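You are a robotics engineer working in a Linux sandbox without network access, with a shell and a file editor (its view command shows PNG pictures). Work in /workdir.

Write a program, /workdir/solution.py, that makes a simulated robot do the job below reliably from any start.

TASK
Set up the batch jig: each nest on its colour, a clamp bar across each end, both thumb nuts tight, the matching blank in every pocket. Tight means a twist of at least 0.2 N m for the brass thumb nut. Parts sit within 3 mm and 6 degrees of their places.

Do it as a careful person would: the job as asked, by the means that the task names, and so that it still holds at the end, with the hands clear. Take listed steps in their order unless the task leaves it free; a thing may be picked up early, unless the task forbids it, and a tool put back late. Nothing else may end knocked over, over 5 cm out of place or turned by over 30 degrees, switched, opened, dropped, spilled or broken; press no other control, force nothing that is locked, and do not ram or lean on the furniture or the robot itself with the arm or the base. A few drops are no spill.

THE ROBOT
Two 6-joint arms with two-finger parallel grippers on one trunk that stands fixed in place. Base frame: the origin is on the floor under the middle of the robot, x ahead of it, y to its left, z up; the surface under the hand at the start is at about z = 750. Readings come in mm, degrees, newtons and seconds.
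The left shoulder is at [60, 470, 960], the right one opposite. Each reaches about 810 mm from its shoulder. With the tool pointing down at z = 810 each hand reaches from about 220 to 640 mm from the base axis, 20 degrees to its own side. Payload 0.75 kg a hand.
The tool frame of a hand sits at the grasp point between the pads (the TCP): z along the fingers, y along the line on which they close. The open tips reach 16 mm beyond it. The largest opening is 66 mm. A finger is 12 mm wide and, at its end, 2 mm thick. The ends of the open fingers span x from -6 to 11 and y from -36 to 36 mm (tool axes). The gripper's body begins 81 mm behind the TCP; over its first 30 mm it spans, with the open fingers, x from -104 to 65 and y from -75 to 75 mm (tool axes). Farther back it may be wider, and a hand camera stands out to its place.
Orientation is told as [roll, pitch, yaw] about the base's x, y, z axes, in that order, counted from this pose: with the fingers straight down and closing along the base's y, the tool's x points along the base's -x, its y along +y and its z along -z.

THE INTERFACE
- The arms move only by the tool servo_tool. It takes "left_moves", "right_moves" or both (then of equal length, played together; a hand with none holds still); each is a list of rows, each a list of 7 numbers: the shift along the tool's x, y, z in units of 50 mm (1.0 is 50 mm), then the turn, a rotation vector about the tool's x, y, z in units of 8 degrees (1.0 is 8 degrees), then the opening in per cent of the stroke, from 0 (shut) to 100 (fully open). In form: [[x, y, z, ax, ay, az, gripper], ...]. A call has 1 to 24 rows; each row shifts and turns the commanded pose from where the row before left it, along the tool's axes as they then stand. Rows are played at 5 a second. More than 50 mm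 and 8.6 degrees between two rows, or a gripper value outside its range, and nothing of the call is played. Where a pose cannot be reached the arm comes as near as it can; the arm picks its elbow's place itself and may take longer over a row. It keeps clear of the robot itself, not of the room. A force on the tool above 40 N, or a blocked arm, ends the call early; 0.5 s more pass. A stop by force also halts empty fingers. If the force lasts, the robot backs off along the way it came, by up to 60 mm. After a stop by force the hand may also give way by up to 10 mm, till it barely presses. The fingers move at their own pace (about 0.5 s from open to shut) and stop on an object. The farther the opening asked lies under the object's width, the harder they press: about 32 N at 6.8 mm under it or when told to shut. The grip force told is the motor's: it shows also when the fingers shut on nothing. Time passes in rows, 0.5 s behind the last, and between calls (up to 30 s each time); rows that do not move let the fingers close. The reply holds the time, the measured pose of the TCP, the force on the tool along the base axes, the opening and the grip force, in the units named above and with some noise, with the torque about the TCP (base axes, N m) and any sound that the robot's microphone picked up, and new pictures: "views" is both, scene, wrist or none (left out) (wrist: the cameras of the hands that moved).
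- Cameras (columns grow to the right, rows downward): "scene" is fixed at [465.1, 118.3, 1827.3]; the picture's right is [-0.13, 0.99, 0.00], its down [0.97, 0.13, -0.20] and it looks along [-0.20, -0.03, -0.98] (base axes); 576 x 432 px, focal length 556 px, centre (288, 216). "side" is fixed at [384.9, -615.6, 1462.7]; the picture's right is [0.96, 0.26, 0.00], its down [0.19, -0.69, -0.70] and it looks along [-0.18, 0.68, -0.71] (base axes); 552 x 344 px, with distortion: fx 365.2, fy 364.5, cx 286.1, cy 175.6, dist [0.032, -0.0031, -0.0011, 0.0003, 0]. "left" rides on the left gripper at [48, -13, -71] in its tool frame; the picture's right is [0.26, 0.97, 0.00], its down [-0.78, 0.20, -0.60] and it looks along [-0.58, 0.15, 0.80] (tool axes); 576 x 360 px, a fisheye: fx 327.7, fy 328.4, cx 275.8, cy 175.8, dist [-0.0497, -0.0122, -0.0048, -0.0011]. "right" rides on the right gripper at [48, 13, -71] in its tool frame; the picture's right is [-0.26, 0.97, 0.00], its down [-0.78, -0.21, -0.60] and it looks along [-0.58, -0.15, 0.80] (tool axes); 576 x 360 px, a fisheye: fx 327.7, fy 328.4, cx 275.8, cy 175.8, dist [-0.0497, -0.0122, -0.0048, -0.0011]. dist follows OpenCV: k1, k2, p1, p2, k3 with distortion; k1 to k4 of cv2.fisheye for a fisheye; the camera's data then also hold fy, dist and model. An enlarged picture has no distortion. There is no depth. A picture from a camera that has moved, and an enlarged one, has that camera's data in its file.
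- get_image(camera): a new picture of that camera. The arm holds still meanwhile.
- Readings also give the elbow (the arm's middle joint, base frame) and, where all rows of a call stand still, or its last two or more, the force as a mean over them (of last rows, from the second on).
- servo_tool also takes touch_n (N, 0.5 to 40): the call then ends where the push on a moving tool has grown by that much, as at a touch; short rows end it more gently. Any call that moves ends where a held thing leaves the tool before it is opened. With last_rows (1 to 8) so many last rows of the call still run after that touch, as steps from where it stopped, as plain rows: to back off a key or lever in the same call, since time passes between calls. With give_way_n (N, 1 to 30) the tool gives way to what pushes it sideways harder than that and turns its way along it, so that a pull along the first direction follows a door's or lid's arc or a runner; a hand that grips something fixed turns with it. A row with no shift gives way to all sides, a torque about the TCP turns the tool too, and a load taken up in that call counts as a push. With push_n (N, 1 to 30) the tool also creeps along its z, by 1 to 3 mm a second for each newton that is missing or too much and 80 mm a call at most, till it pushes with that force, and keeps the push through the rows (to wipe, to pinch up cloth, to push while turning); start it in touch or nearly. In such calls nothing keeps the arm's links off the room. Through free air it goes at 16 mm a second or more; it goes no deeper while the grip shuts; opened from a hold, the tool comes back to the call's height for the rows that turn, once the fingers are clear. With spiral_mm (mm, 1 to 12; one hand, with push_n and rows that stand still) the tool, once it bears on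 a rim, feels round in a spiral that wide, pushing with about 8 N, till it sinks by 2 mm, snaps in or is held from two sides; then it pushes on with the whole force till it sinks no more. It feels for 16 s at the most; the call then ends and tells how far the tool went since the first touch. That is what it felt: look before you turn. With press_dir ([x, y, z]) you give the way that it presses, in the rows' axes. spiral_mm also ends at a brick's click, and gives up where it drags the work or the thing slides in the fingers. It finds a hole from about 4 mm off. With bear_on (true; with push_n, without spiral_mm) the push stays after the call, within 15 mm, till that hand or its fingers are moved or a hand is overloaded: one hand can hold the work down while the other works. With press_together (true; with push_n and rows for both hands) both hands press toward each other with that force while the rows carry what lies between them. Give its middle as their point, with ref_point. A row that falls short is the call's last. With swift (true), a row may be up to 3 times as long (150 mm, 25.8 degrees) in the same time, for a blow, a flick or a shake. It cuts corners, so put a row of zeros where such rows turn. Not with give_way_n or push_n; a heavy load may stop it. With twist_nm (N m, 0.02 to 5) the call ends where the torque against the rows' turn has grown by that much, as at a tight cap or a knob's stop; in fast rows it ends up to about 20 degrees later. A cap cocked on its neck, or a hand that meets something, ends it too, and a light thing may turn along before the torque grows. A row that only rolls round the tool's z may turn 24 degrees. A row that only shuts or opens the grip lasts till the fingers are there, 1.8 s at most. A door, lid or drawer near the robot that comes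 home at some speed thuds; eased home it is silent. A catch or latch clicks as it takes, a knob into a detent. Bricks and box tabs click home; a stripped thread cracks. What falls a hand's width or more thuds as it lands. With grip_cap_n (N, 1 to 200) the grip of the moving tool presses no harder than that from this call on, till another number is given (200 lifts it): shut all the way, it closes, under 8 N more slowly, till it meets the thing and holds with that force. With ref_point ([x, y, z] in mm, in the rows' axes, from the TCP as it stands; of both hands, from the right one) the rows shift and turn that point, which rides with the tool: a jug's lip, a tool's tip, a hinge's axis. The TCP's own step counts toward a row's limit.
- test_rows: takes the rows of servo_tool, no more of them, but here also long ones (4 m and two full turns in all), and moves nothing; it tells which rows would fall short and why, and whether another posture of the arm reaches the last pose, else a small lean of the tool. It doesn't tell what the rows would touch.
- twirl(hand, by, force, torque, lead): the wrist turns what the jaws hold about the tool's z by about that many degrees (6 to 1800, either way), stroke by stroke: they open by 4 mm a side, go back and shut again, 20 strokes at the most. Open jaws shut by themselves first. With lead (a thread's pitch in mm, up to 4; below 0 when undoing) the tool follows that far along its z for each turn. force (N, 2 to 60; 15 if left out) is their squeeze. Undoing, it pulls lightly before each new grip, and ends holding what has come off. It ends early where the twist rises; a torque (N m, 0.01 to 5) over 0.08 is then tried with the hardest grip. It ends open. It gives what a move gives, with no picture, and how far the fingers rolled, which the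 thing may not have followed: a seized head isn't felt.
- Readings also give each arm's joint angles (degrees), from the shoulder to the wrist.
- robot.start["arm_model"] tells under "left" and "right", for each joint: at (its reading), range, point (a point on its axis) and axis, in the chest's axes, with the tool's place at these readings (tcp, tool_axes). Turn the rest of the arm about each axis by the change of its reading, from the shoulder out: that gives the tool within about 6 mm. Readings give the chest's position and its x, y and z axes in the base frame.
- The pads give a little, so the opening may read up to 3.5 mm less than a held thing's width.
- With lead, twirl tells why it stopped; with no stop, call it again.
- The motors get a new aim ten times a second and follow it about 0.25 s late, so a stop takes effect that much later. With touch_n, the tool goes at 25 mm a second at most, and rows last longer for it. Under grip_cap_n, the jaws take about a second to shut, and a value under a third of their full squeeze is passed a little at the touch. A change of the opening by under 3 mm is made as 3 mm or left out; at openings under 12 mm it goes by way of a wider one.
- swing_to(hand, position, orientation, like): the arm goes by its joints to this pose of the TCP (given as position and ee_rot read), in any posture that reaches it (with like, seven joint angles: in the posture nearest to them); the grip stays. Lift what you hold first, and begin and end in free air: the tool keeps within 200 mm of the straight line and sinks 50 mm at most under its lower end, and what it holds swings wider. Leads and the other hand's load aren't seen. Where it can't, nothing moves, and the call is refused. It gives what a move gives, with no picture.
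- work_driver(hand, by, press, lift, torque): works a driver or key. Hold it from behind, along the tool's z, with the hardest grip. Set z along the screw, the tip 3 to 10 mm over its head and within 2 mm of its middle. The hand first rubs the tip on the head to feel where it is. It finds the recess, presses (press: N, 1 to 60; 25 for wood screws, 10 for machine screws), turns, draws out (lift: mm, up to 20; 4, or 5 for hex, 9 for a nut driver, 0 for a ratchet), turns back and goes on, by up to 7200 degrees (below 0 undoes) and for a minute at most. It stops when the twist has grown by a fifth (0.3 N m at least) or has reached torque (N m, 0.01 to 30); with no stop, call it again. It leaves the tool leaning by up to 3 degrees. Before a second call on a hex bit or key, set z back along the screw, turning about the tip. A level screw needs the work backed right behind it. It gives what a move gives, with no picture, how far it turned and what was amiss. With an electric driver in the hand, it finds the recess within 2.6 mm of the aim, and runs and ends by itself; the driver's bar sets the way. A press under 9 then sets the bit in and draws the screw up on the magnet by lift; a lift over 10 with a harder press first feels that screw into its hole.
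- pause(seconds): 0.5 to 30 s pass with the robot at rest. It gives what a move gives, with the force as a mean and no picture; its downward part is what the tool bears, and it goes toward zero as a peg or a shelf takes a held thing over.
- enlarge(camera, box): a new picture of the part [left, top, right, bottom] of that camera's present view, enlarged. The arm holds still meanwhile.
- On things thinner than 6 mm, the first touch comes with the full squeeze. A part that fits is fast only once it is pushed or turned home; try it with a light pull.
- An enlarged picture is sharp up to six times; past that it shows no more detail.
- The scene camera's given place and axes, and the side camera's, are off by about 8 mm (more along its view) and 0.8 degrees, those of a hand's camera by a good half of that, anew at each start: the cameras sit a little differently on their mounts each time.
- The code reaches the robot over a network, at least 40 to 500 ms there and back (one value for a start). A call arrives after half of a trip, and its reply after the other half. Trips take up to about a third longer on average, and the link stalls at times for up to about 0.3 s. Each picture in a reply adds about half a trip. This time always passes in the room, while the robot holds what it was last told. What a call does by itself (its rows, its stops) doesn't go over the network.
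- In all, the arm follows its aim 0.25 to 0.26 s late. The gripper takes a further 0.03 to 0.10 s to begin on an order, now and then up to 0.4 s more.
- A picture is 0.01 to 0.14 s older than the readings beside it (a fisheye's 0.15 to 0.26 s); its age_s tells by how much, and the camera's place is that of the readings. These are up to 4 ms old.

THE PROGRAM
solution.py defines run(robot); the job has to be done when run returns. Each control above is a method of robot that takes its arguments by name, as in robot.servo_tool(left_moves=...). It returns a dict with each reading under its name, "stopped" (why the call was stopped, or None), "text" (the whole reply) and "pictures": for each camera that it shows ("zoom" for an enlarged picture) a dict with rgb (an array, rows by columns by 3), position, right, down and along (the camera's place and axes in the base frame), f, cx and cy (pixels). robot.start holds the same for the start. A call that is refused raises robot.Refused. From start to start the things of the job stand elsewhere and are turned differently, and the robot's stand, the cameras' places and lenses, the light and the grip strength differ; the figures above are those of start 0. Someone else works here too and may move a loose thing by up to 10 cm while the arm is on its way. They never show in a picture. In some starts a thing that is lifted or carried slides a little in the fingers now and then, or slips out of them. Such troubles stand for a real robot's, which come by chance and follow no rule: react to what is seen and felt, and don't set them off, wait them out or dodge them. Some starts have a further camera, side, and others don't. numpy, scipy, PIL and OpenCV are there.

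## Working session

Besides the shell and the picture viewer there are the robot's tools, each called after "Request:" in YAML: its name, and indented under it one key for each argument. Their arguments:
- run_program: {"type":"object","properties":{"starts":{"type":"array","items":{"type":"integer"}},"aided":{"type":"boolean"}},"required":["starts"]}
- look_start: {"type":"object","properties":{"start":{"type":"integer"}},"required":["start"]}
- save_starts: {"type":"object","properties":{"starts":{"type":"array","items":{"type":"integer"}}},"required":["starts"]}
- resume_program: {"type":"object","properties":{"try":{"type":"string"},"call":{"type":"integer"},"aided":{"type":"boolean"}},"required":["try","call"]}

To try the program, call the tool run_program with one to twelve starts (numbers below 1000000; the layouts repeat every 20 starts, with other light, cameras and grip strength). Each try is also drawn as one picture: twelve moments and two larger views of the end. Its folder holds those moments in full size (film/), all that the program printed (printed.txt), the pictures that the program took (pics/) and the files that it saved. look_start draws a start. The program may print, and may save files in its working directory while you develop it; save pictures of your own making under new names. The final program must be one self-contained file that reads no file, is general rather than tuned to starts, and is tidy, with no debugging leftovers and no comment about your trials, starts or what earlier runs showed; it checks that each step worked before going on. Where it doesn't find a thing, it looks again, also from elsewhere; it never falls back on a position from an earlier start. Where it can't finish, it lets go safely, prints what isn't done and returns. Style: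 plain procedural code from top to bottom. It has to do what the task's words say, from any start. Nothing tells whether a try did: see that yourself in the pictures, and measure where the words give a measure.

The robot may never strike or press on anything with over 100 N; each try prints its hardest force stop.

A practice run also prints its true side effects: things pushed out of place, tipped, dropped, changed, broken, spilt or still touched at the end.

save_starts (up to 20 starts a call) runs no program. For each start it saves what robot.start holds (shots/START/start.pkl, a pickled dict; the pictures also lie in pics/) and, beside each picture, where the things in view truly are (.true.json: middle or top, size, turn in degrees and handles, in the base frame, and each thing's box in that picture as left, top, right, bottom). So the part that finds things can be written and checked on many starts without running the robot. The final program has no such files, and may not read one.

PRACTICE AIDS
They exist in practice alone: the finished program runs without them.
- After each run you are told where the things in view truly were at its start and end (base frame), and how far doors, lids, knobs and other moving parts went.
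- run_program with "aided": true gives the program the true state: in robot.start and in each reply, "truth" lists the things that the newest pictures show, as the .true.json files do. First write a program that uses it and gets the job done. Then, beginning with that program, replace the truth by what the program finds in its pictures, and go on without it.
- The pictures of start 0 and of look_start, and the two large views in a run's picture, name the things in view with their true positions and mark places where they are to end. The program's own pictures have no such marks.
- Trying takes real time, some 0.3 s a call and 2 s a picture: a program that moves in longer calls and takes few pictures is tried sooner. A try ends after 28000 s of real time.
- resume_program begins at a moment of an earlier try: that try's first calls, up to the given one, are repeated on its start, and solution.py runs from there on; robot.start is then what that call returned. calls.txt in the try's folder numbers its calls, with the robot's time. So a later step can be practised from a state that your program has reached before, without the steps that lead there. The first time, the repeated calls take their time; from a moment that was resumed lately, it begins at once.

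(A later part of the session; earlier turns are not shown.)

```bash
cd /workdir; ls; ls src tools; wc -l src/*.py; cat src/a_head.py src/b_shapes.py
```

```text
dev
dev_solution.py
jig.py
pics
resume.txt
runs
shots
solution.py
src
start0
tools
view
src:
a_head.py
b_shapes.py
c_vision.py
d_arms.py
e_calibrate.py
f_survey.py
g_plan.py
h_handle.py
i_seat.py
j_job.py

tools:
__pycache__
an1.py
an10.py
an11.py
an12.py
an13.py
an14.py
an15.py
an16.py
an17.py
an18.py
an19.py
an2.py
an20.py
an21.py
an22.py
an23.py
an24.py
an25.py
an26.py
an27.py
an28.py
an29.py
an3.py
an30.py
an31.py
an32.py
an33.py
an34.py
an35.py
an4.py
an5.py
an6.py
an7.py
an8.py
an9.py
build.py
calls.py
common.py
dv.py
layouts.py
meas.py
mont.py
plot.py
sheet.py
times.py
wrap.py
   72 src/a_head.py
  160 src/b_shapes.py
  216 src/c_vision.py
  243 src/d_arms.py
  114 src/e_calibrate.py
  178 src/f_survey.py
  141 src/g_plan.py
  110 src/h_handle.py
  179 src/i_seat.py
   92 src/j_job.py
 1505 total
"""Set up the batch jig: nests, clamp bars, thumb nuts, blanks.

The fixed camera finds the things. Each arm is calibrated on the jig with its hand camera, and
every grip and every insertion is aimed by fitting edge models of the parts to hand pictures.
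Lengths are in mm, angles in degrees; poses are 4 x 4 matrices in a frame whose table is level.
"""
import itertools
from types import SimpleNamespace as Record

import cv2
import numpy as np
from numpy.linalg import inv, norm
from scipy.optimize import least_squares
from scipy.spatial import ConvexHull
from scipy.spatial.transform import Rotation


class Trouble(Exception):
    """A step did not go as it should; the table has to be looked over again."""


# ---------------------------------------------------------------- poses

def frame(axes, origin=(0, 0, 0)):
    pose = np.eye(4)
    pose[:3, :3], pose[:3, 3] = axes, origin
    return pose


def shift(x=0, y=0, z=0):
    return frame(np.eye(3), (x, y, z))


def turn(axis, angle):
    i, j = {'x': (1, 2), 'y': (2, 0), 'z': (0, 1)}[axis]
    pose = np.eye(4)
    pose[i, i] = pose[j, j] = np.cos(np.radians(angle))
    pose[j, i] = np.sin(np.radians(angle))
    pose[i, j] = -pose[j, i]
    return pose


def from_six(six):
    """The pose of a shift and a rotation vector."""
    return frame(Rotation.from_rotvec(six[3:], degrees=True).as_matrix(), six[:3])


def to_six(pose):
    return np.r_[pose[:3, 3], Rotation.from_matrix(pose[:3, :3]).as_rotvec(degrees=True)]


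def apply(pose, points):
    return points @ pose[:3, :3].T + pose[:3, 3]


def heading(pose):
    return np.degrees(np.arctan2(pose[1, 0], pose[0, 0]))


def tilt(pose):
    return np.degrees(np.arccos(np.clip(pose[2, 2], -1, 1)))


def level(pose, z):
    """The same place and heading, lying flat at height z."""
    return shift(*pose[:2, 3], z) @ turn('z', heading(pose))


def apart(a, b):
    return norm(a[:2, 3] - b[:2, 3])


# ---------------------------------------------------------------- shapes

def polygon(corners, across):
    a = 2 * np.pi * np.arange(corners) / corners
    return across / 2 * np.c_[np.cos(a), np.sin(a)]


def circle(diameter):
    return polygon(40 if diameter > 15 else 16, diameter)


def hexagon(across_flats):
    return polygon(6, across_flats / np.cos(np.pi / 6))


def rectangle(length, width):
    return np.array([[1, -1], [1, 1], [-1, 1], [-1, -1]]) * [length / 2, width / 2]


def layer(outline, z):
    return np.c_[outline, np.full(len(outline), z)]


def edge_samples(a, b, face1, face2, step):
    """Rows of point, direction and the two face normals along the edge from a to b."""
    count = int(np.ceil(norm(b - a) / step))
    points = a + np.outer((np.arange(count) + 0.5) / count, b - a)
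    return np.hstack([points, np.tile(np.r_[(b - a) / norm(b - a), face1, face2], (count, 1))])


def solid(corners, step=2.0, marks=(), fillet=0.5):
    """A convex body; marks are the outlines of holes and prints on its top."""
    hull = ConvexHull(corners)
    normals, edges = hull.equations[:, :3], []
    for f, k in itertools.product(range(len(normals)), range(3)):
        g = hull.neighbors[f, k]
        if g > f and normals[f] @ normals[g] < 0.999:
            a, b = corners[np.delete(hull.simplices[f], k)]
            inset = 0.29 * fillet * (normals[f] + normals[g]) * (normals[f] @ normals[g] < 0.3)
            edges.append(edge_samples(a - inset, b - inset, normals[f], normals[g], step))
    up = np.array([0, 0, 1.0])
    for outline in marks:
        ring = layer(outline, corners[:, 2].max())
        edges += [edge_samples(a, b, up, 0 * up, step) for a, b in zip(ring, np.roll(ring, -1, 0))]
    return Record(corners=corners, planes=np.unique(hull.equations.round(4), axis=0),
                  edges=np.vstack(edges))


def prism(outline, low, high, **more):
    return solid(np.vstack([layer(outline, low), layer(outline, high)]), **more)


def patches(colour, xs, ys, z):
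    return colour, layer(np.array(list(itertools.product(xs, ys)), float), z)


def kind(solids, paint, symmetry, height, width=0, pinch=0, offsets=(0,), fallen=()):
    """symmetry: the turn that leaves it the same; width: across the grip; pinch: the height
    of the finger tips over its foot; offsets: where along its length it may be taken;
    fallen: the other ways in which it can lie."""
    return Record(solids=solids, paint=paint, symmetry=symmetry, height=height, width=width,
                  pinch=pinch, offsets=offsets, rests=[np.eye(4), *fallen])


def on_side(width, middle):
    return shift(z=width / 2) @ turn('y', 90) @ shift(z=-middle)


def nest_kind(colour, pocket):
    marks = [pocket + [x, 0] for x in POCKETS] + [circle(9) + [x, 0] for x in (-PIN, PIN)]
    return kind([prism(rectangle(196, 41), 0, 10, marks=marks)],
                [patches(colour, (-70, -23.5, 23.5, 70), (-14, -7, 0, 7, 14), 10)],
                180, 10, 41, 1.5, (0, -24, -45))


def blank_kind(colour, outline, symmetry, width, fallen=()):
    spots = np.linspace(-6, 6, 5)
    return kind([prism(outline, 0, 24, step=1.2)], [patches(colour, spots, spots, 24)],
                symmetry, 24, width, 12, fallen=fallen)


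def jig_kind():
    half = np.array([[110.5, -8.6], [110.5, 8.6], [68, 8.6], [68, 11.8], [-68, 11.8], [-68, 8.6]])
    stripes = [np.vstack([half, -half]) + [0, y] for y in ROWS.values()]
    solids = [prism(rectangle(226, 156), 0, PLATE, marks=stripes, step=3)]
    for x, y in itertools.product((-PIN, PIN), ROWS.values()):
        top, tip = (39, 4.6) if y else (STUD, 6.4)
        rings = [layer(polygon(12, d) + [x, y], z) for d, z in ((8, PLATE), (8, top - 3), (tip, top))]
        solids.append(solid(np.vstack(rings), step=6))
    paint = [patches(colour, (-104, -97, -72, 72, 97, 104), (y - 4, y + 4), PLATE)
             for colour, y in ROWS.items()]
    return kind(solids, paint, 360, PLATE)


def nut_kind():
    head = [layer(circle(d), z) for d, z in ((26.3, 9), (26.3, 19.5), (24.1, 21))]
    solids = [solid(np.vstack(head), 1.2, [circle(8.85)], fillet=0), prism(circle(16), 0, 9)]
    return kind(solids, [('brass', layer(circle(14), 21))], 0, 21, 26, 10,
                fallen=[on_side(26, 15), shift(z=21) @ turn('y', 180)])


TABLE = 750.0
PLATE, STUD = 14.0, 42.0                    # heights over the table
PIN, POCKETS = 84.0, (-47.0, 0.0, 47.0)     # places along a nest
ROWS = {'red': -45.0, 'green': 45.0, 'blue': 0.0}
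BLANK_FOR = {'red': 'seal', 'green': 'hexagon', 'blue': 'cube'}
KINDS = {
    'jig': jig_kind(),
    'red nest': nest_kind('red', circle(28)),
    'green nest': nest_kind('green', hexagon(25.6)),
    'blue nest': nest_kind('blue', rectangle(25, 25)),
    'bar': kind([prism(rectangle(118, 18), 0, 10,
                       marks=[circle(9.4) + [y, 0] for y in ROWS.values()])],
                [patches('black', (-33, -22, -12, 12, 22, 33), (-4, 0, 4), 10)],
                180, 10, 18, 1.5, (0, -22)),
    'nut': nut_kind(),
    'seal': blank_kind('brass', circle(27), 0, 27, [on_side(27, 12)]),
    'hexagon': blank_kind('copper', hexagon(24.6), 60, 24.6, [on_side(24.6, 12) @ turn('z', 30)]),
    'cube': blank_kind('steel', rectangle(24, 24), 90, 24),
}


def bodies(name, pose):
    return [(pose, body) for body in KINDS[name].solids]


def middle(name, pose):
    return apply(pose, np.array([0, 0, KINDS[name].height / 2]))


def finger_solids():
    """The wedge and the knuckle of the finger on the +y side, at an opening of zero."""
    wedge = np.array([[-1.6, 0, 16], [8.4, 0, 16], [-1.6, 1.6, 16], [8.4, 1.6, 16],
                      [-17.1, 4.05, -30], [17.2, 5, -30], [-17.1, 21, -30], [17.8, 21, -30]])
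    profile = [(-18, -30), (18, -30), (28, -42), (32, -52), (30, -75), (-28, -75)]
    knuckle = np.array([[x, y, z] for x, z in profile for y in (4.5, 21 - (z + 30) / 3)], float)
    return [solid(wedge, 1.5, fillet=0), solid(knuckle, 5, fillet=0)]


FINGER = finger_solids()
PAD = 3.2       # the middle of the finger tips along the tool's x
HOUSING = np.vstack([solid(np.array(list(itertools.product(*box)), float), 8).edges[:, :3] for box in (
    ((-28, 28), (-76, 76), (-99, -73)), ((40, 66), (-23, 23), (-100, -70)),
    ((-110, -68), (-21, 21), (-138, -97)), ((-36, 36), (-36, 36), (-230, -99)))])


def fingers(tool, gap):
    return [(tool @ np.diag([1, side, 1, 1]) @ shift(y=gap / 2), body)
            for side in (1, -1) for body in FINGER]


def outline_points(model):
    return np.vstack([apply(pose, np.vstack([body.corners, body.edges[::2, :3]]))
                      for pose, body in model])


def hand_points(gap):
    return np.vstack([outline_points(fingers(np.eye(4), gap)), HOUSING])
```

```bash
cd /workdir; cat src/c_vision.py
```

```text
# ---------------------------------------------------------------- pictures

SWELL = 0.4    # pixels


def make_view(picture, pose=None):
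    """A picture with its lens and its camera's pose."""
    if pose is None:
        pose = frame(np.array([picture['right'], picture['down'], picture['along']]).T,
                     picture['position'])
    rgb = cv2.GaussianBlur(np.asarray(picture['rgb'], np.float32), (0, 0), 0.6)
    return Record(rgb=rgb, pose=pose, centre=np.array([picture['cx'], picture['cy']]) - 0.5,
                  focal=np.array([picture['f'], picture.get('fy', picture['f'])]),
                  fisheye=picture['dist'] if picture.get('model') == 'fisheye' else None)


def project(view, points):
    local = apply(inv(view.pose), points)
    if view.fisheye is None:
        scale = 1 / np.maximum(local[..., 2], 1e-3)
    else:
        radius = np.hypot(local[..., 0], local[..., 1]) + 1e-9
        angle = np.minimum(np.arctan2(radius, local[..., 2]), 1.2)
        scale = angle * np.polyval([*view.fisheye[3::-1], 1], angle ** 2) / radius
    return local[..., :2] * scale[..., None] * view.focal + view.centre


def in_picture(view, pixels, border=2):
    return ((pixels > border) & (pixels < np.array(view.rgb.shape[1::-1]) - 1 - border)).all(-1)


def sample(view, pixels):
    return cv2.remap(view.rgb, pixels.astype(np.float32), None, cv2.INTER_LINEAR,
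                     borderMode=cv2.BORDER_REPLICATE)


def hidden(view, points, screens):
    """Which points have one of the (pose, solid) screens between them and the camera."""
    covered = np.zeros(len(points), bool)
    for pose, body in screens:
        local, eye = apply(inv(pose), points), apply(inv(pose), view.pose[:3, 3])
        start = local @ body.planes[:, :3].T + body.planes[:, 3]
        end = body.planes[:, :3] @ eye + body.planes[:, 3]
        crossing = start / (start - end + 1e-9)
        enter = np.where(start > end, crossing, 0).max(1)
        leave = np.where(start < end, crossing, 1).min(1)
        covered |= np.maximum(enter, 0) < np.minimum(leave, 1)
    return covered


def visible_edges(view, model, screens):
    """The edges of the model that the camera can see: points, directions, the way out of the
    body where they are its outline, and weights."""
    found = []
    for k, (pose, body) in enumerate(model):
        sight = apply(inv(pose), view.pose[:3, 3]) - body.edges[:, :3]
        face1, face2 = body.edges[:, 6:9], body.edges[:, 9:12]
        front1, front2 = ((sight * face).sum(1) / norm(sight, axis=1) for face in (face1, face2))
        crease = (np.minimum(front1, front2) > 0.15) & ((face1 * face2).sum(1) < 0.8)
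        outward = (face1 + face2) * (front1 * front2 < 0)[:, None]
        rows = np.c_[apply(pose, body.edges[:, :3]), body.edges[:, 3:6] @ pose[:3, :3].T,
                     outward @ pose[:3, :3].T, np.where(crease, 0.5, 1)]
        rows = rows[crease | ((front1 > 0) != (front2 > 0))]
        rows = rows[in_picture(view, project(view, rows[:, :3]), 4)]
        found.append(rows[~hidden(view, rows[:, :3], model[:k] + model[k + 1:] + screens)])
    return np.hsplit(np.vstack(found), [3, 6, 9])


def edge_peaks(view, pixels, along, across, reach):
    """Places and strengths of the colour steps on a line across each edge point."""
    steps = np.arange(-reach - 1, reach + 1.01, 0.5)
    lines = pixels[:, None] + steps[:, None] * across[:, None]
    colours = sum(sample(view, lines + k * along[:, None]) for k in (-1.2, 0, 1.2)) / 3
    slope = norm(colours[:, 2:] - colours[:, :-2], axis=2)
    before, here, after = slope[:, :-2], slope[:, 1:-1], slope[:, 2:]
    places = steps[2:-2] + 0.25 * (before - after) / np.minimum(before - 2 * here + after, -1e-6)
    peak = (here > before) & (here >= after)
    return np.where(peak, places, 0), peak * here ** 2 / (here ** 2 + 50)


def fit(view, model, pose, play, screens=(), blur=4.0):
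    """Move the model, a list of (pose, solid) that rides with pose, onto the picture's edges.

    play: how far each of the six coordinates may be off, in the axes of pose; blur: how many
    pixels the edges may be off at first. A seventh coordinate lets the outline swell or shrink
    a little, as light and shadow make it. Gives the new pose, the share of the edges that was
    found, and the spread that is left."""
    prior, now = np.diag(1 / np.square([*play, SWELL])), pose
    for width in np.geomspace(blur, 0.7, 2 + int(np.log2(blur) * 1.5)):
        moved = now @ inv(pose)
        points, ways, outward, trust = visible_edges(view, [(moved @ p, b) for p, b in model], list(screens))
        if len(points) < 12:
            return Record(pose=pose, share=0.0, count=0, spread=np.diag(np.square(play)))
        pixels = project(view, points)
        along = project(view, points + 0.05 * ways) - pixels
        along /= norm(along, axis=1)[:, None] + 1e-12
        across = along[:, ::-1] * [1, -1]
        places, strength = edge_peaks(view, pixels, along, across, np.ceil(2.5 * width))
        local = apply(inv(now), points)
        nudged = [apply(now @ from_six(0.01 * e), local) for e in np.eye(6)] + [points + 0.01 * outward]
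        slopes = np.stack([((project(view, p) - pixels) * across).sum(1) / 0.01 for p in nudged], 1)
        slopes[:, 6] = np.sign(slopes[:, 6].round(3))
        step, gone = np.zeros(7), np.r_[to_six(inv(pose) @ now), 0]
        for _ in range(4):
            near = strength * np.exp(-0.5 * ((places - (slopes @ step)[:, None]) / width) ** 2)
            total = near.sum(1) + 1e-9
            weight = trust[:, 0] * total / (total + 0.15)
            weight *= min(1, 40 / weight.sum()) / (0.5 * width) ** 2
            spread = inv(slopes.T @ (slopes * weight[:, None]) + prior)
            step = spread @ (slopes.T @ (weight * (near * places).sum(1) / total) - prior @ gone)
        now = now @ from_six(step[:6])
    match = (strength * np.exp(-0.5 * (places - (slopes @ step)[:, None]) ** 2)).max(1)
    return Record(pose=now, share=np.average(match, weights=trust[:, 0]), count=len(match),
                  spread=spread[:6, :6], swell=step[6])


def edge_field(rgb):
    """How clear an edge each pixel lies on, times the cosine and sine of twice its direction."""
    gx, gy = (cv2.Sobel(rgb, -1, *order, scale=1 / 8) for order in ((1, 0), (0, 1)))
    strength = (gx * gx + gy * gy).sum(2) + 40
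    return np.dstack([f.sum(2) / strength for f in (gy * gy - gx * gx, -2 * gx * gy)])


def sweep(view, name, rest, low, high, headings, grain, count):
    """The likeliest poses of a thing that lies as at rest, but turned and with its middle
    between low and high, by the edge directions in a plan view at the height of its outline."""
    edges = KINDS[name].solids[0].edges
    ups = np.c_[edges[:, 6:9] @ rest[2, :3], edges[:, 9:] @ rest[2, :3]]
    sharp = (edges[:, 6:9] * edges[:, 9:]).sum(1) < 0.9
    edges = edges[(ups.max(1) > 0.05) & (sharp | (ups.min(1) < 0.05))]
    points, ways = apply(rest, edges[:, :3]), edges[:, 3:6] @ rest[:3, :3].T
    rim = int(norm(points[:, :2], axis=1).max() / grain) + 3
    xs, ys = (np.arange(a - rim * grain, b + rim * grain, grain) for a, b in zip(low, high))
    pixels = project(view, np.dstack([*np.meshgrid(xs, ys), np.full((len(ys), len(xs)), points[:, 2].mean())]))
    field = edge_field(cv2.GaussianBlur(sample(view, pixels), (0, 0), 0.7))
    field[~in_picture(view, pixels)] = 0
    scores = []
    for angle in headings:
        spots = np.round(apply(turn('z', angle), points)[:, 1::-1] / grain).astype(int) + rim
        doubled = 2 * (np.arctan2(ways[:, 1], ways[:, 0]) + np.radians(angle))
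        pattern = np.zeros((2 * rim + 1, 2 * rim + 1, 2), np.float32)
        np.add.at(pattern, tuple(spots.T), np.c_[np.cos(doubled), np.sin(doubled)])
        scores.append(cv2.matchTemplate(field, pattern, cv2.TM_CCORR))
    best, angles = np.max(scores, 0), np.asarray(headings)[np.argmax(scores, 0)]
    peaks = np.argwhere(best == cv2.dilate(best, np.ones((9, 9), np.uint8)))
    peaks = peaks[np.argsort(-best[tuple(peaks.T)])[:count]]
    return [shift(xs[j + rim], ys[i + rim]) @ turn('z', angles[i, j]) @ rest for i, j in peaks]


# Each colour is one or more boxes of (hue, saturation, value), from low to high.
COLOURS = {
    'red': [((-20, 0.22, 0.2), (9, 1, 1))],
    'green': [((115, 0.22, 0.15), (178, 1, 1))],
    'blue': [((200, 0.38, 0.2), (245, 1, 1))],
    'black': [((120, 0, 0), (290, 0.55, 0.5)), ((-60, 0, 0), (300, 0.2, 0.5))],
    'brass': [((37, 0.2, 0.25), (80, 1, 1))],
    'copper': [((14, 0.2, 0.25), (40, 1, 1))],
    'steel': [((130, 0, 0.3), (250, 0.4, 1)), ((-60, 0, 0.3), (300, 0.15, 1))],
}


def colour_match(view, name, pose, screens=()):
    """The share of a thing's top that has the right colour; glare counts as nearly right."""
    votes = [0.5]
    if tilt(pose) > 45:
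        pose = shift(*middle(name, pose)) @ shift(z=-KINDS[name].height / 2)
    for colour, spots in KINDS[name].paint:
        points = apply(pose, spots)
        rgb = sample(view, project(view, points)[None]) / 255
        hsv = cv2.cvtColor(rgb, cv2.COLOR_RGB2HSV)[0]
        hsv[:, 0] = (hsv[:, 0] + 60) % 360 - 60
        right = np.any([((hsv >= a) & (hsv <= b)).all(1) for a, b in COLOURS[colour]], 0)
        glare = (rgb[0, :, :2] > 0.94).all(1)
        seen = in_picture(view, project(view, points)) & ~hidden(view, points, screens)
        votes += list(np.maximum(right, 0.8 * glare)[seen])
    return np.mean(votes)


def judge(view, name, pose, play, screens=(), blur=3.0):
    """Fit one thing and score it by its edges and its colour."""
    result = fit(view, bodies(name, pose), pose, play, screens, blur)
    result.name, result.seat = name, None
    result.score = result.share * (0.4 + 0.6 * colour_match(view, name, result.pose, screens))
    return result


def encloses(thing, point, margin=0.0):
    """Whether the point lies in the box round a thing, widened by margin."""
    shape = KINDS[thing.name]
    half = np.r_[shape.solids[0].corners[:, :2].max(0), shape.height / 2]
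    return bool((abs(apply(inv(thing.pose), point) - [0, 0, half[2]]) < half + margin + [0, 0, 3]).all())


def sightings(view, name, low, high, count, screens=(), taken=(), rest=shift(z=TABLE),
              play=(5, 5, 0.5, 0.2, 0.2, 5)):
    """Places between low and high where the picture may show such a thing, best first."""
    long, lying = KINDS[name].symmetry >= 180, 45 < tilt(rest) < 135
    headings = np.arange(0, 180 if long or lying else KINDS[name].symmetry or 1, 2.5 if long else 10)
    poses = sweep(view, name, rest, low, high, headings, 2 if long else 1, 4 * count)
    poses = [p for p in poses if not any(encloses(t, middle(name, p)) for t in taken)][:count]
    if name == 'jig' or name == 'nut' and lying:
        poses += [p @ inv(rest) @ turn('z', 180) @ rest for p in poses]
    return sorted((judge(view, name, p, play, screens) for p in poses), key=lambda f: -f.score)


def choose(found, wanted, least):
    """The best sightings that do not overlap, as many of each name as are wanted."""
    chosen = []
    for f in sorted(found, key=lambda f: -f.score):
        room = wanted.count(f.name) > [c.name for c in chosen].count(f.name)
        if room and f.score > least and not any(
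                encloses(a, middle(b.name, b.pose), 5) for c in chosen for a, b in ((c, f), (f, c))):
            chosen.append(f)
    return chosen
```

```bash
cd /workdir; cat src/d_arms.py src/e_calibrate.py
```

```text
# ---------------------------------------------------------------- arms

UPPER_ARM, CRANK = np.hypot(300, 59.55), np.degrees(np.arctan2(59.55, 300))
FOREARM, HAND = 300.0, 199.6
LOWEST = np.array([-160, -95, 16, -170, -102, -172])
HIGHEST = np.array([160, 68.5, 168, 170, 122, 172])
DOWN = np.diag([-1.0, 1, -1, 1])
# A joint stops short of its aim by about BAND; SLACK takes it well back through that play.
BAND = np.array([0.25, 0.7, 0.42, 0.13, 0.1, 0.3])
SLACK = np.array([1.0, 2.2, 1.5, 1.0, 1.0, 1.3])


def shoulder(side):
    return np.array([60.0, -470 * side, 960])


def forward(side, q):
    return (shift(*shoulder(side)) @ turn('z', side * q[0]) @ turn('y', q[1] + CRANK)
            @ shift(z=UPPER_ARM) @ turn('y', q[2] - CRANK - 90) @ shift(x=FOREARM)
            @ turn('x', side * q[3]) @ turn('y', q[4]) @ turn('x', side * q[5])
            @ shift(x=HAND) @ turn('y', 90))


def inverse(side, pose):
    """The two postures, one for each bend of the wrist, that give this pose of the tool."""
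    x, y, z = pose[:3, 3] - HAND * pose[:3, 2] - shoulder(side)
    cosine = (x * x + y * y + z * z - UPPER_ARM ** 2 - FOREARM ** 2) / (2 * UPPER_ARM * FOREARM)
    if abs(cosine) > 1:
        return []
    bend = np.arccos(cosine)
    lift = np.arctan2(np.hypot(x, y), z) - np.arctan2(FOREARM * np.sin(bend), UPPER_ARM + FOREARM * cosine)
    swivel, lift, bend = np.degrees([np.arctan2(y, x), lift, bend])
    w = (turn('z', swivel) @ turn('y', lift + bend - 90)).T @ pose @ turn('y', -90)
    return [np.r_[side * swivel, lift - CRANK, bend + CRANK, np.degrees([
        side * np.arctan2(s * w[1, 0], -s * w[2, 0]), s * np.arccos(np.clip(w[0, 0], -1, 1)),
        side * np.arctan2(s * w[0, 1], s * w[0, 2])])] for s in (1, -1)]


def make_arm(robot, name, side):
    mount = shift(48, 12.8 * side, -70.8) @ turn('z', 90 + 14.83 * side) @ turn('x', -36.62)
    arm = Record(robot=robot, name=name, side=side, drawn_mount=mount, mount=mount,
                 offsets=np.zeros(6), base=np.zeros(3), calibrated=False, held=None, hold=None, key=None,
                 sag=np.array([0, -1.1, -0.4, 0, 0, 0]))
    note(arm, robot.start)
    arm.aim = arm.joints
    return arm


def note(arm, reply):
    """Take over the arm's readings; the pose is read more finely than the joints."""
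    axes = Rotation.from_euler('xyz', reply[arm.name + '_ee_rot'], degrees=True).as_matrix()
    rough = np.delete(reply[arm.name + '_joint angles'], 2)
    fine = inverse(arm.side, frame(axes, reply[arm.name + '_position']) @ DOWN)
    arm.joints = next((q for q in fine if abs(q - rough).max() < 3), rough)
    arm.gap = reply[arm.name + '_finger_gap']
    arm.moment = np.array(reply[arm.name + '_moment'])


def tool_pose(arm, q=None):
    """Where the tool truly is at these readings of the joints, or at the present ones."""
    return shift(*arm.base) @ forward(arm.side, (arm.joints if q is None else q) + arm.offsets)


def postures(arm, pose):
    found = [q - arm.offsets for q in inverse(arm.side, shift(*-arm.base) @ pose)]
    return [q for q in found if (q > LOWEST).all() and (q < HIGHEST).all()]


def posture(arm, pose, like=None):
    """The joint readings for this pose that are nearest to the given or the present ones."""
    like = arm.joints if like is None else like
    found = [q for q in postures(arm, pose) if abs(q - like).max() < 100]
    if not found:
        raise Trouble('the %s arm cannot get there' % arm.name)
    return min(found, key=lambda q: abs(q - like).max())


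def command(arm, control, **arguments):
    try:
        reply = control(**arguments)
    except arm.robot.Refused as reason:
        raise Trouble('a move was refused: %s' % reason)
    note(arm, reply)
    return reply


def swing(arm, aim):
    """Move by the joints; a long way that is refused is gone in halves."""
    pose = forward(arm.side, aim)
    angles = Rotation.from_matrix((pose @ DOWN)[:3, :3]).as_euler('xyz', degrees=True)
    try:
        reply = command(arm, arm.robot.swing_to, hand=arm.name, position=pose[:3, 3].tolist(),
                        orientation=angles.tolist(), like=np.insert(aim, 2, 0).tolist())
    except Trouble:
        if abs(aim - arm.joints).max() < 40:
            raise
        swing(arm, (aim + arm.joints + arm.sag) / 2)
        return swing(arm, aim)
    arm.aim = aim
    if reply['stopped']:
        raise Trouble('the %s arm was stopped: %s' % (arm.name, reply['stopped']))


def play_rows(arm, rows, **options):
    """Gives the reason for which the rows were stopped, if they were."""
    return command(arm, arm.robot.servo_tool, views='none', **options, **{arm.name + '_moves': rows})['stopped']


def set_gap(arm, gap):
    play_rows(arm, [[0.0] * 6 + [float(min(1.5 * gap + 0.7, 100)) if gap else 0.0]])


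def approach(arm, pose, tolerance=1.0, tries=3):
    """Come down to the pose with every joint moving the way it does in a descent, and lead
    each by what it stopped short, so that friction leaves the tool where it should be."""
    want = posture(arm, pose)
    above = posture(arm, shift(z=10) @ pose, want)
    way = np.where(abs(want - above) > 0.1, np.sign(want - above), np.sign(want - arm.joints))
    for attempt in range(tries):
        arm.lead = arm.sag + way * BAND
        if ((want - arm.joints) * way < -0.1).any() or tool_pose(arm)[2, 3] < pose[2, 3] + 10:
            swing(arm, above + arm.lead - way * SLACK)
        swing(arm, want + arm.lead)
        miss = to_six(inv(pose) @ tool_pose(arm))
        arm.sag = arm.sag + np.clip(want - arm.joints, -2, 2) * (0.35 if norm(miss[:3]) < 1.2 else 0.8)
        if norm(miss[:3]) < tolerance and norm(miss[3:]) < tolerance:
            break


def lower(arm, pose):
    """Go on down after an approach; gives how far above the pose the tool stays."""
    swing(arm, posture(arm, pose) + arm.lead)
    return tool_pose(arm)[2, 3] - pose[2, 3]


def rise(arm, height):
    """Go straight up: the aims are first taken across the joints' play."""
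    here, target = arm.joints, raised(arm, arm.joints, height)
    way = np.where(abs(target - here) > 0.01 * height, np.sign(target - here), 0)
    swing(arm, here + 0.15 * (target - here) + arm.sag + way * BAND)
    swing(arm, target + arm.sag + way * BAND)


def raised(arm, q, height):
    """The posture that much higher, drawn in a little where the arm is too short for it."""
    pose = shift(z=height) @ tool_pose(arm, q)
    inward = (shoulder(arm.side) - pose[:3, 3]) * [1, 1, 0]
    for share in (0, 0.01, 0.02, 0.04, 0.08, 0.15):
        for other in postures(arm, shift(*share * inward) @ pose):
            if abs(other - q).max() < 70:
                return other
    return q - [0, height / 8, 0, 0, 0, 0]


def hand_view(arm):
    command(arm, arm.robot.pause, seconds=0.5)
    picture = arm.robot.get_image(camera=arm.name)['pictures'][arm.name]
    return make_view(picture, tool_pose(arm) @ arm.mount)


def close_view(arm, view, model):
    """An enlargement of the part of a hand picture that shows the model."""
    pixels = project(view, outline_points(model))
    box = np.clip([pixels.min(0) - 15, pixels.max(0) + 15], 0, view.rgb.shape[1::-1])
    zoom = arm.robot.enlarge(camera=arm.name, box=box.round().ravel().tolist())['pictures']['zoom']
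    return make_view(zoom, view.pose)


# ---------------------------------------------------------------- keeping clear

MAP_CORNER, MAP_CELLS, MAP_CELL = np.array([0.0, -900]), (450, 900), 2.0
PLATFORM_EDGE, PLATFORM_TOP = 170.0, 915.0


def far_edge(world):
    """Behind the jig stand things that are not the job's."""
    return outline_points(bodies('jig', world.jig.pose)[:1])[:, 0].max()


def height_map(world, margin, without=()):
    """How high the things on the table reach, each widened by margin. Whatever may stand
    behind the job's things and well to their sides is counted as walls."""
    heights = np.full(MAP_CELLS, TABLE, np.float32)
    for behind, height in ((22, 45), (220, 300)):
        heights[int((far_edge(world) + behind - MAP_CORNER[0]) / MAP_CELL):] = TABLE + height
    ys = MAP_CORNER[1] + MAP_CELL * np.arange(MAP_CELLS[1])
    heights[:, (ys < world.bounds[0][1] - 200) | (ys > world.bounds[1][1] + 200)] = TABLE + 200
    tops = [apply(pose, body.corners) for thing in [world.jig] + world.parts
            if not any(thing is other for other in without)
            for pose, body in bodies(thing.name, thing.pose)]
    for corners in sorted(tops, key=lambda c: c[:, 2].max()):
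        cells = np.round((corners[:, :2] - MAP_CORNER) / MAP_CELL).astype(np.int32)
        cv2.fillConvexPoly(heights, cv2.convexHull(cells[:, ::-1].copy()), float(corners[:, 2].max()))
    size = 2 * int(margin / MAP_CELL) + 1
    return cv2.dilate(heights, cv2.getStructuringElement(cv2.MORPH_ELLIPSE, (size, size)))


def headroom(arm, heights, points):
    """How far the points could sink before they touch; below zero where they do."""
    cells = np.round((points[:, :2] - MAP_CORNER) / MAP_CELL).astype(int)
    ground = heights[tuple(np.clip(cells, 0, np.array(MAP_CELLS) - 1).T)]
    ground = np.where(points[:, 0] < PLATFORM_EDGE + arm.base[0], PLATFORM_TOP, ground)
    return (points[:, 2] - ground).min()


def travel(world, arm, target, clearance=16):
    """Swing to a posture, by way of points high enough to clear everything."""
    heights = height_map(world, 14, [arm.held])
    points = hand_points(arm.gap)
    if arm.held:
        points = np.vstack([points, outline_points(bodies(arm.held.name, arm.hold))])

    def room(a, b):
        steps = np.linspace(a, b, 3 + int(abs(a - b).max() / 4))
        return min(headroom(arm, heights, apply(tool_pose(arm, q), points)) for q in steps)

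    for up, over in sorted(itertools.product((0, 25, 50, 90, 140, 200), repeat=2), key=sum):
        first, last = raised(arm, arm.joints, up), raised(arm, target, over)
        if room(first, last) > clearance:
            break
    if up:
        rise(arm, up)
    for q in [last, target] if over else [target]:
        swing(arm, q + arm.sag)


def park(world, arm):
    """Out of the fixed camera's view and the other arm's way."""
    pose = shift(180, -540 * arm.side, 1060) @ turn('z', -30 * arm.side) @ DOWN
    target = inverse(arm.side, pose)[0]
    if abs(target - arm.joints).max() > 6:
        if world.bounds:
            travel(world, arm, target, 45)
        else:
            swing(arm, target)


def park_arms(world, but=None):
    for arm in world.arms:
        if arm is not but:
            park(world, arm)


# ---------------------------------------------------------------- calibration

def viewpoint(arm, spot, yaw, lean, height):
    """The pose of the tool from which its camera, that high over the spot, sees it just
    beyond the finger tips."""
    pose = turn('z', yaw) @ turn('y', -lean) @ DOWN
    camera = pose @ arm.drawn_mount
    sight = camera[:3, :3] @ [0, -0.25, 1]
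    return shift(*(spot + sight * height / sight[2] - camera[:3, 3])) @ pose


def viewing_postures(world, arm, spot, count, heights=(190, 250)):
    """Postures that show the spot, as unlike each other as they can be."""
    ground, points, found = height_map(world, 40), hand_points(66), []
    for yaw, lean, height in itertools.product(range(0, 360, 20), range(-30, 36, 13), heights):
        pose = viewpoint(arm, spot, yaw, lean, height)
        if headroom(arm, ground, apply(pose, points)) > 55:
            found += [(abs(lean) + height / 10, q) for q in postures(arm, pose)
                      if q[4] > 15 and abs(q[3]) < 70 and q[2] > 28]
    found = [q for _, q in sorted(found, key=lambda entry: entry[0])]
    chosen = found[:1]
    while len(chosen) < min(count, len(found)):
        chosen.append(max(found, key=lambda q: min(norm((q - c) * [3, 1, 1, 1, 1, 0.5]) for c in chosen)))
    return sorted(chosen, key=lambda q: q[5])


def fit_mount(arm, views):
    """Where the camera sits, from the open fingers: their edges alone are in all the pictures."""
    view = Record(**dict(vars(views[0]), rgb=np.mean([v.rgb for v in views], 0), pose=arm.drawn_mount))
    model = fingers(np.eye(4), 66)
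    points, ways = np.hsplit(np.array([np.r_[p, w] for p, w, _, _ in zip(
        *visible_edges(view, model[::2], model[1::2])) if p[2] > -28]), 2)
    along = project(view, points + 0.05 * ways) - project(view, points)
    doubled = 2 * np.arctan2(along[:, 1], along[:, 0])
    field = cv2.GaussianBlur(np.mean([edge_field(v.rgb) for v in views], 0), (0, 0), 2)
    shifts = np.mgrid[-14:15, -14:15, -22:23:2].reshape(3, -1).T @ arm.drawn_mount[:3, :3].T
    edges = sample(Record(rgb=field), project(view, shifts[:, None] + points))
    pose = shift(*shifts[np.argmax((edges * np.c_[np.cos(doubled), np.sin(doubled)]).sum((1, 2)))])
    for blur in (3, 2):
        model = fingers(pose, 66)
        seen = fit(view, model[::2], pose, (2, 2, 2, 0.2, 0.2, 0.2), model[1::2], blur)
        pose = seen.pose
    if seen.share < 0.45:
        raise Trouble('the %s camera does not show its fingers' % arm.name)
    arm.mount = inv(pose) @ arm.drawn_mount


def adjust_arm(arm, jig, sights):
    """Find the joints' offsets and the base's place that explain (joints, jig as seen, spread)."""
    floor = np.diag([0.5, 0.5, 0.5, 0.15, 0.15, 0.15]) ** 2
    scales = [np.linalg.cholesky(inv(spread + floor)).T for _, _, spread in sights]

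    def misses(x):
        arm.offsets, arm.base = x[:6], x[6:]
        found = [scale @ to_six(inv(jig) @ tool_pose(arm, q) @ arm.mount @ seen)
                 for (q, seen, _), scale in zip(sights, scales)]
        return np.concatenate(found + [x / [1.2, 1.2, 1.5, 3, 3, 3, 15, 15, 4]])

    best = least_squares(misses, np.r_[arm.offsets, arm.base], loss='soft_l1', f_scale=1.5)
    return norm(misses(best.x)[:-9].reshape(-1, 6), axis=1)


def hand_screens(arm, view):
    """What hides the table in a hand picture: the fingers and what they hold."""
    tool = view.pose @ inv(arm.mount)
    return fingers(tool, arm.gap) + (bodies(arm.held.name, tool @ arm.hold) if arm.held else [])


def assembly(world, without=None):
    """The jig with all that is seated on it."""
    return [body for thing in [world.jig] + [p for p in world.parts if p.seat and p is not without]
            for body in bodies(thing.name, thing.pose)]


def find_jig(world, arm, view, reach):
    """The jig in a hand picture; reach: how far it may be off."""
    screens, pose = hand_screens(arm, view), world.jig.pose
    starts, play, blur = [level(pose, TABLE)], (3, 3, 2, 0.6, 0.6, 1.5), 6
    if reach > 5:
        starts = sweep(view, 'jig', shift(z=TABLE), pose[:2, 3] - reach, pose[:2, 3] + reach,
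                       heading(pose) + np.arange(-12, 13, 2), 3, 4)
        play, blur = (15, 15, 12, 4, 4, 4), 12
    found = [fit(view, [(s @ inv(pose) @ p, b) for p, b in assembly(world)], s, play, screens, blur)
             for s in starts]
    return max(found, key=lambda f: f.share * colour_match(view, 'jig', f.pose, screens))


def calibrate(world, arm):
    """Look at the jig from several postures and learn how the readings differ from the truth."""
    park_arms(world, but=arm)
    set_gap(arm, 70)
    shots = []
    for q in viewing_postures(world, arm, world.jig.pose[:3, 3], 8):
        travel(world, arm, q, 45)
        shots.append((arm.joints, hand_view(arm)))
    learn_arm(world, arm, shots)


def learn_arm(world, arm, shots):
    arm.offsets, arm.base = np.zeros(6), np.zeros(3)
    fit_mount(arm, [view for _, view in shots])
    for reach in (50, 12, 0):
        sights = []
        for q, view in shots:
            view.pose = tool_pose(arm, q) @ arm.mount
            seen = find_jig(world, arm, view, reach)
            if seen.share > 0.55 and seen.count > 150:
                sights.append((q, inv(view.pose) @ seen.pose, seen.spread))
        misses = adjust_arm(arm, world.jig.pose, sights) if sights else np.zeros(0)
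    if (misses < 6).sum() < max(3, len(shots) / 2):
        raise Trouble('the %s hand camera does not find the jig' % arm.name)
    arm.calibrated = True
```

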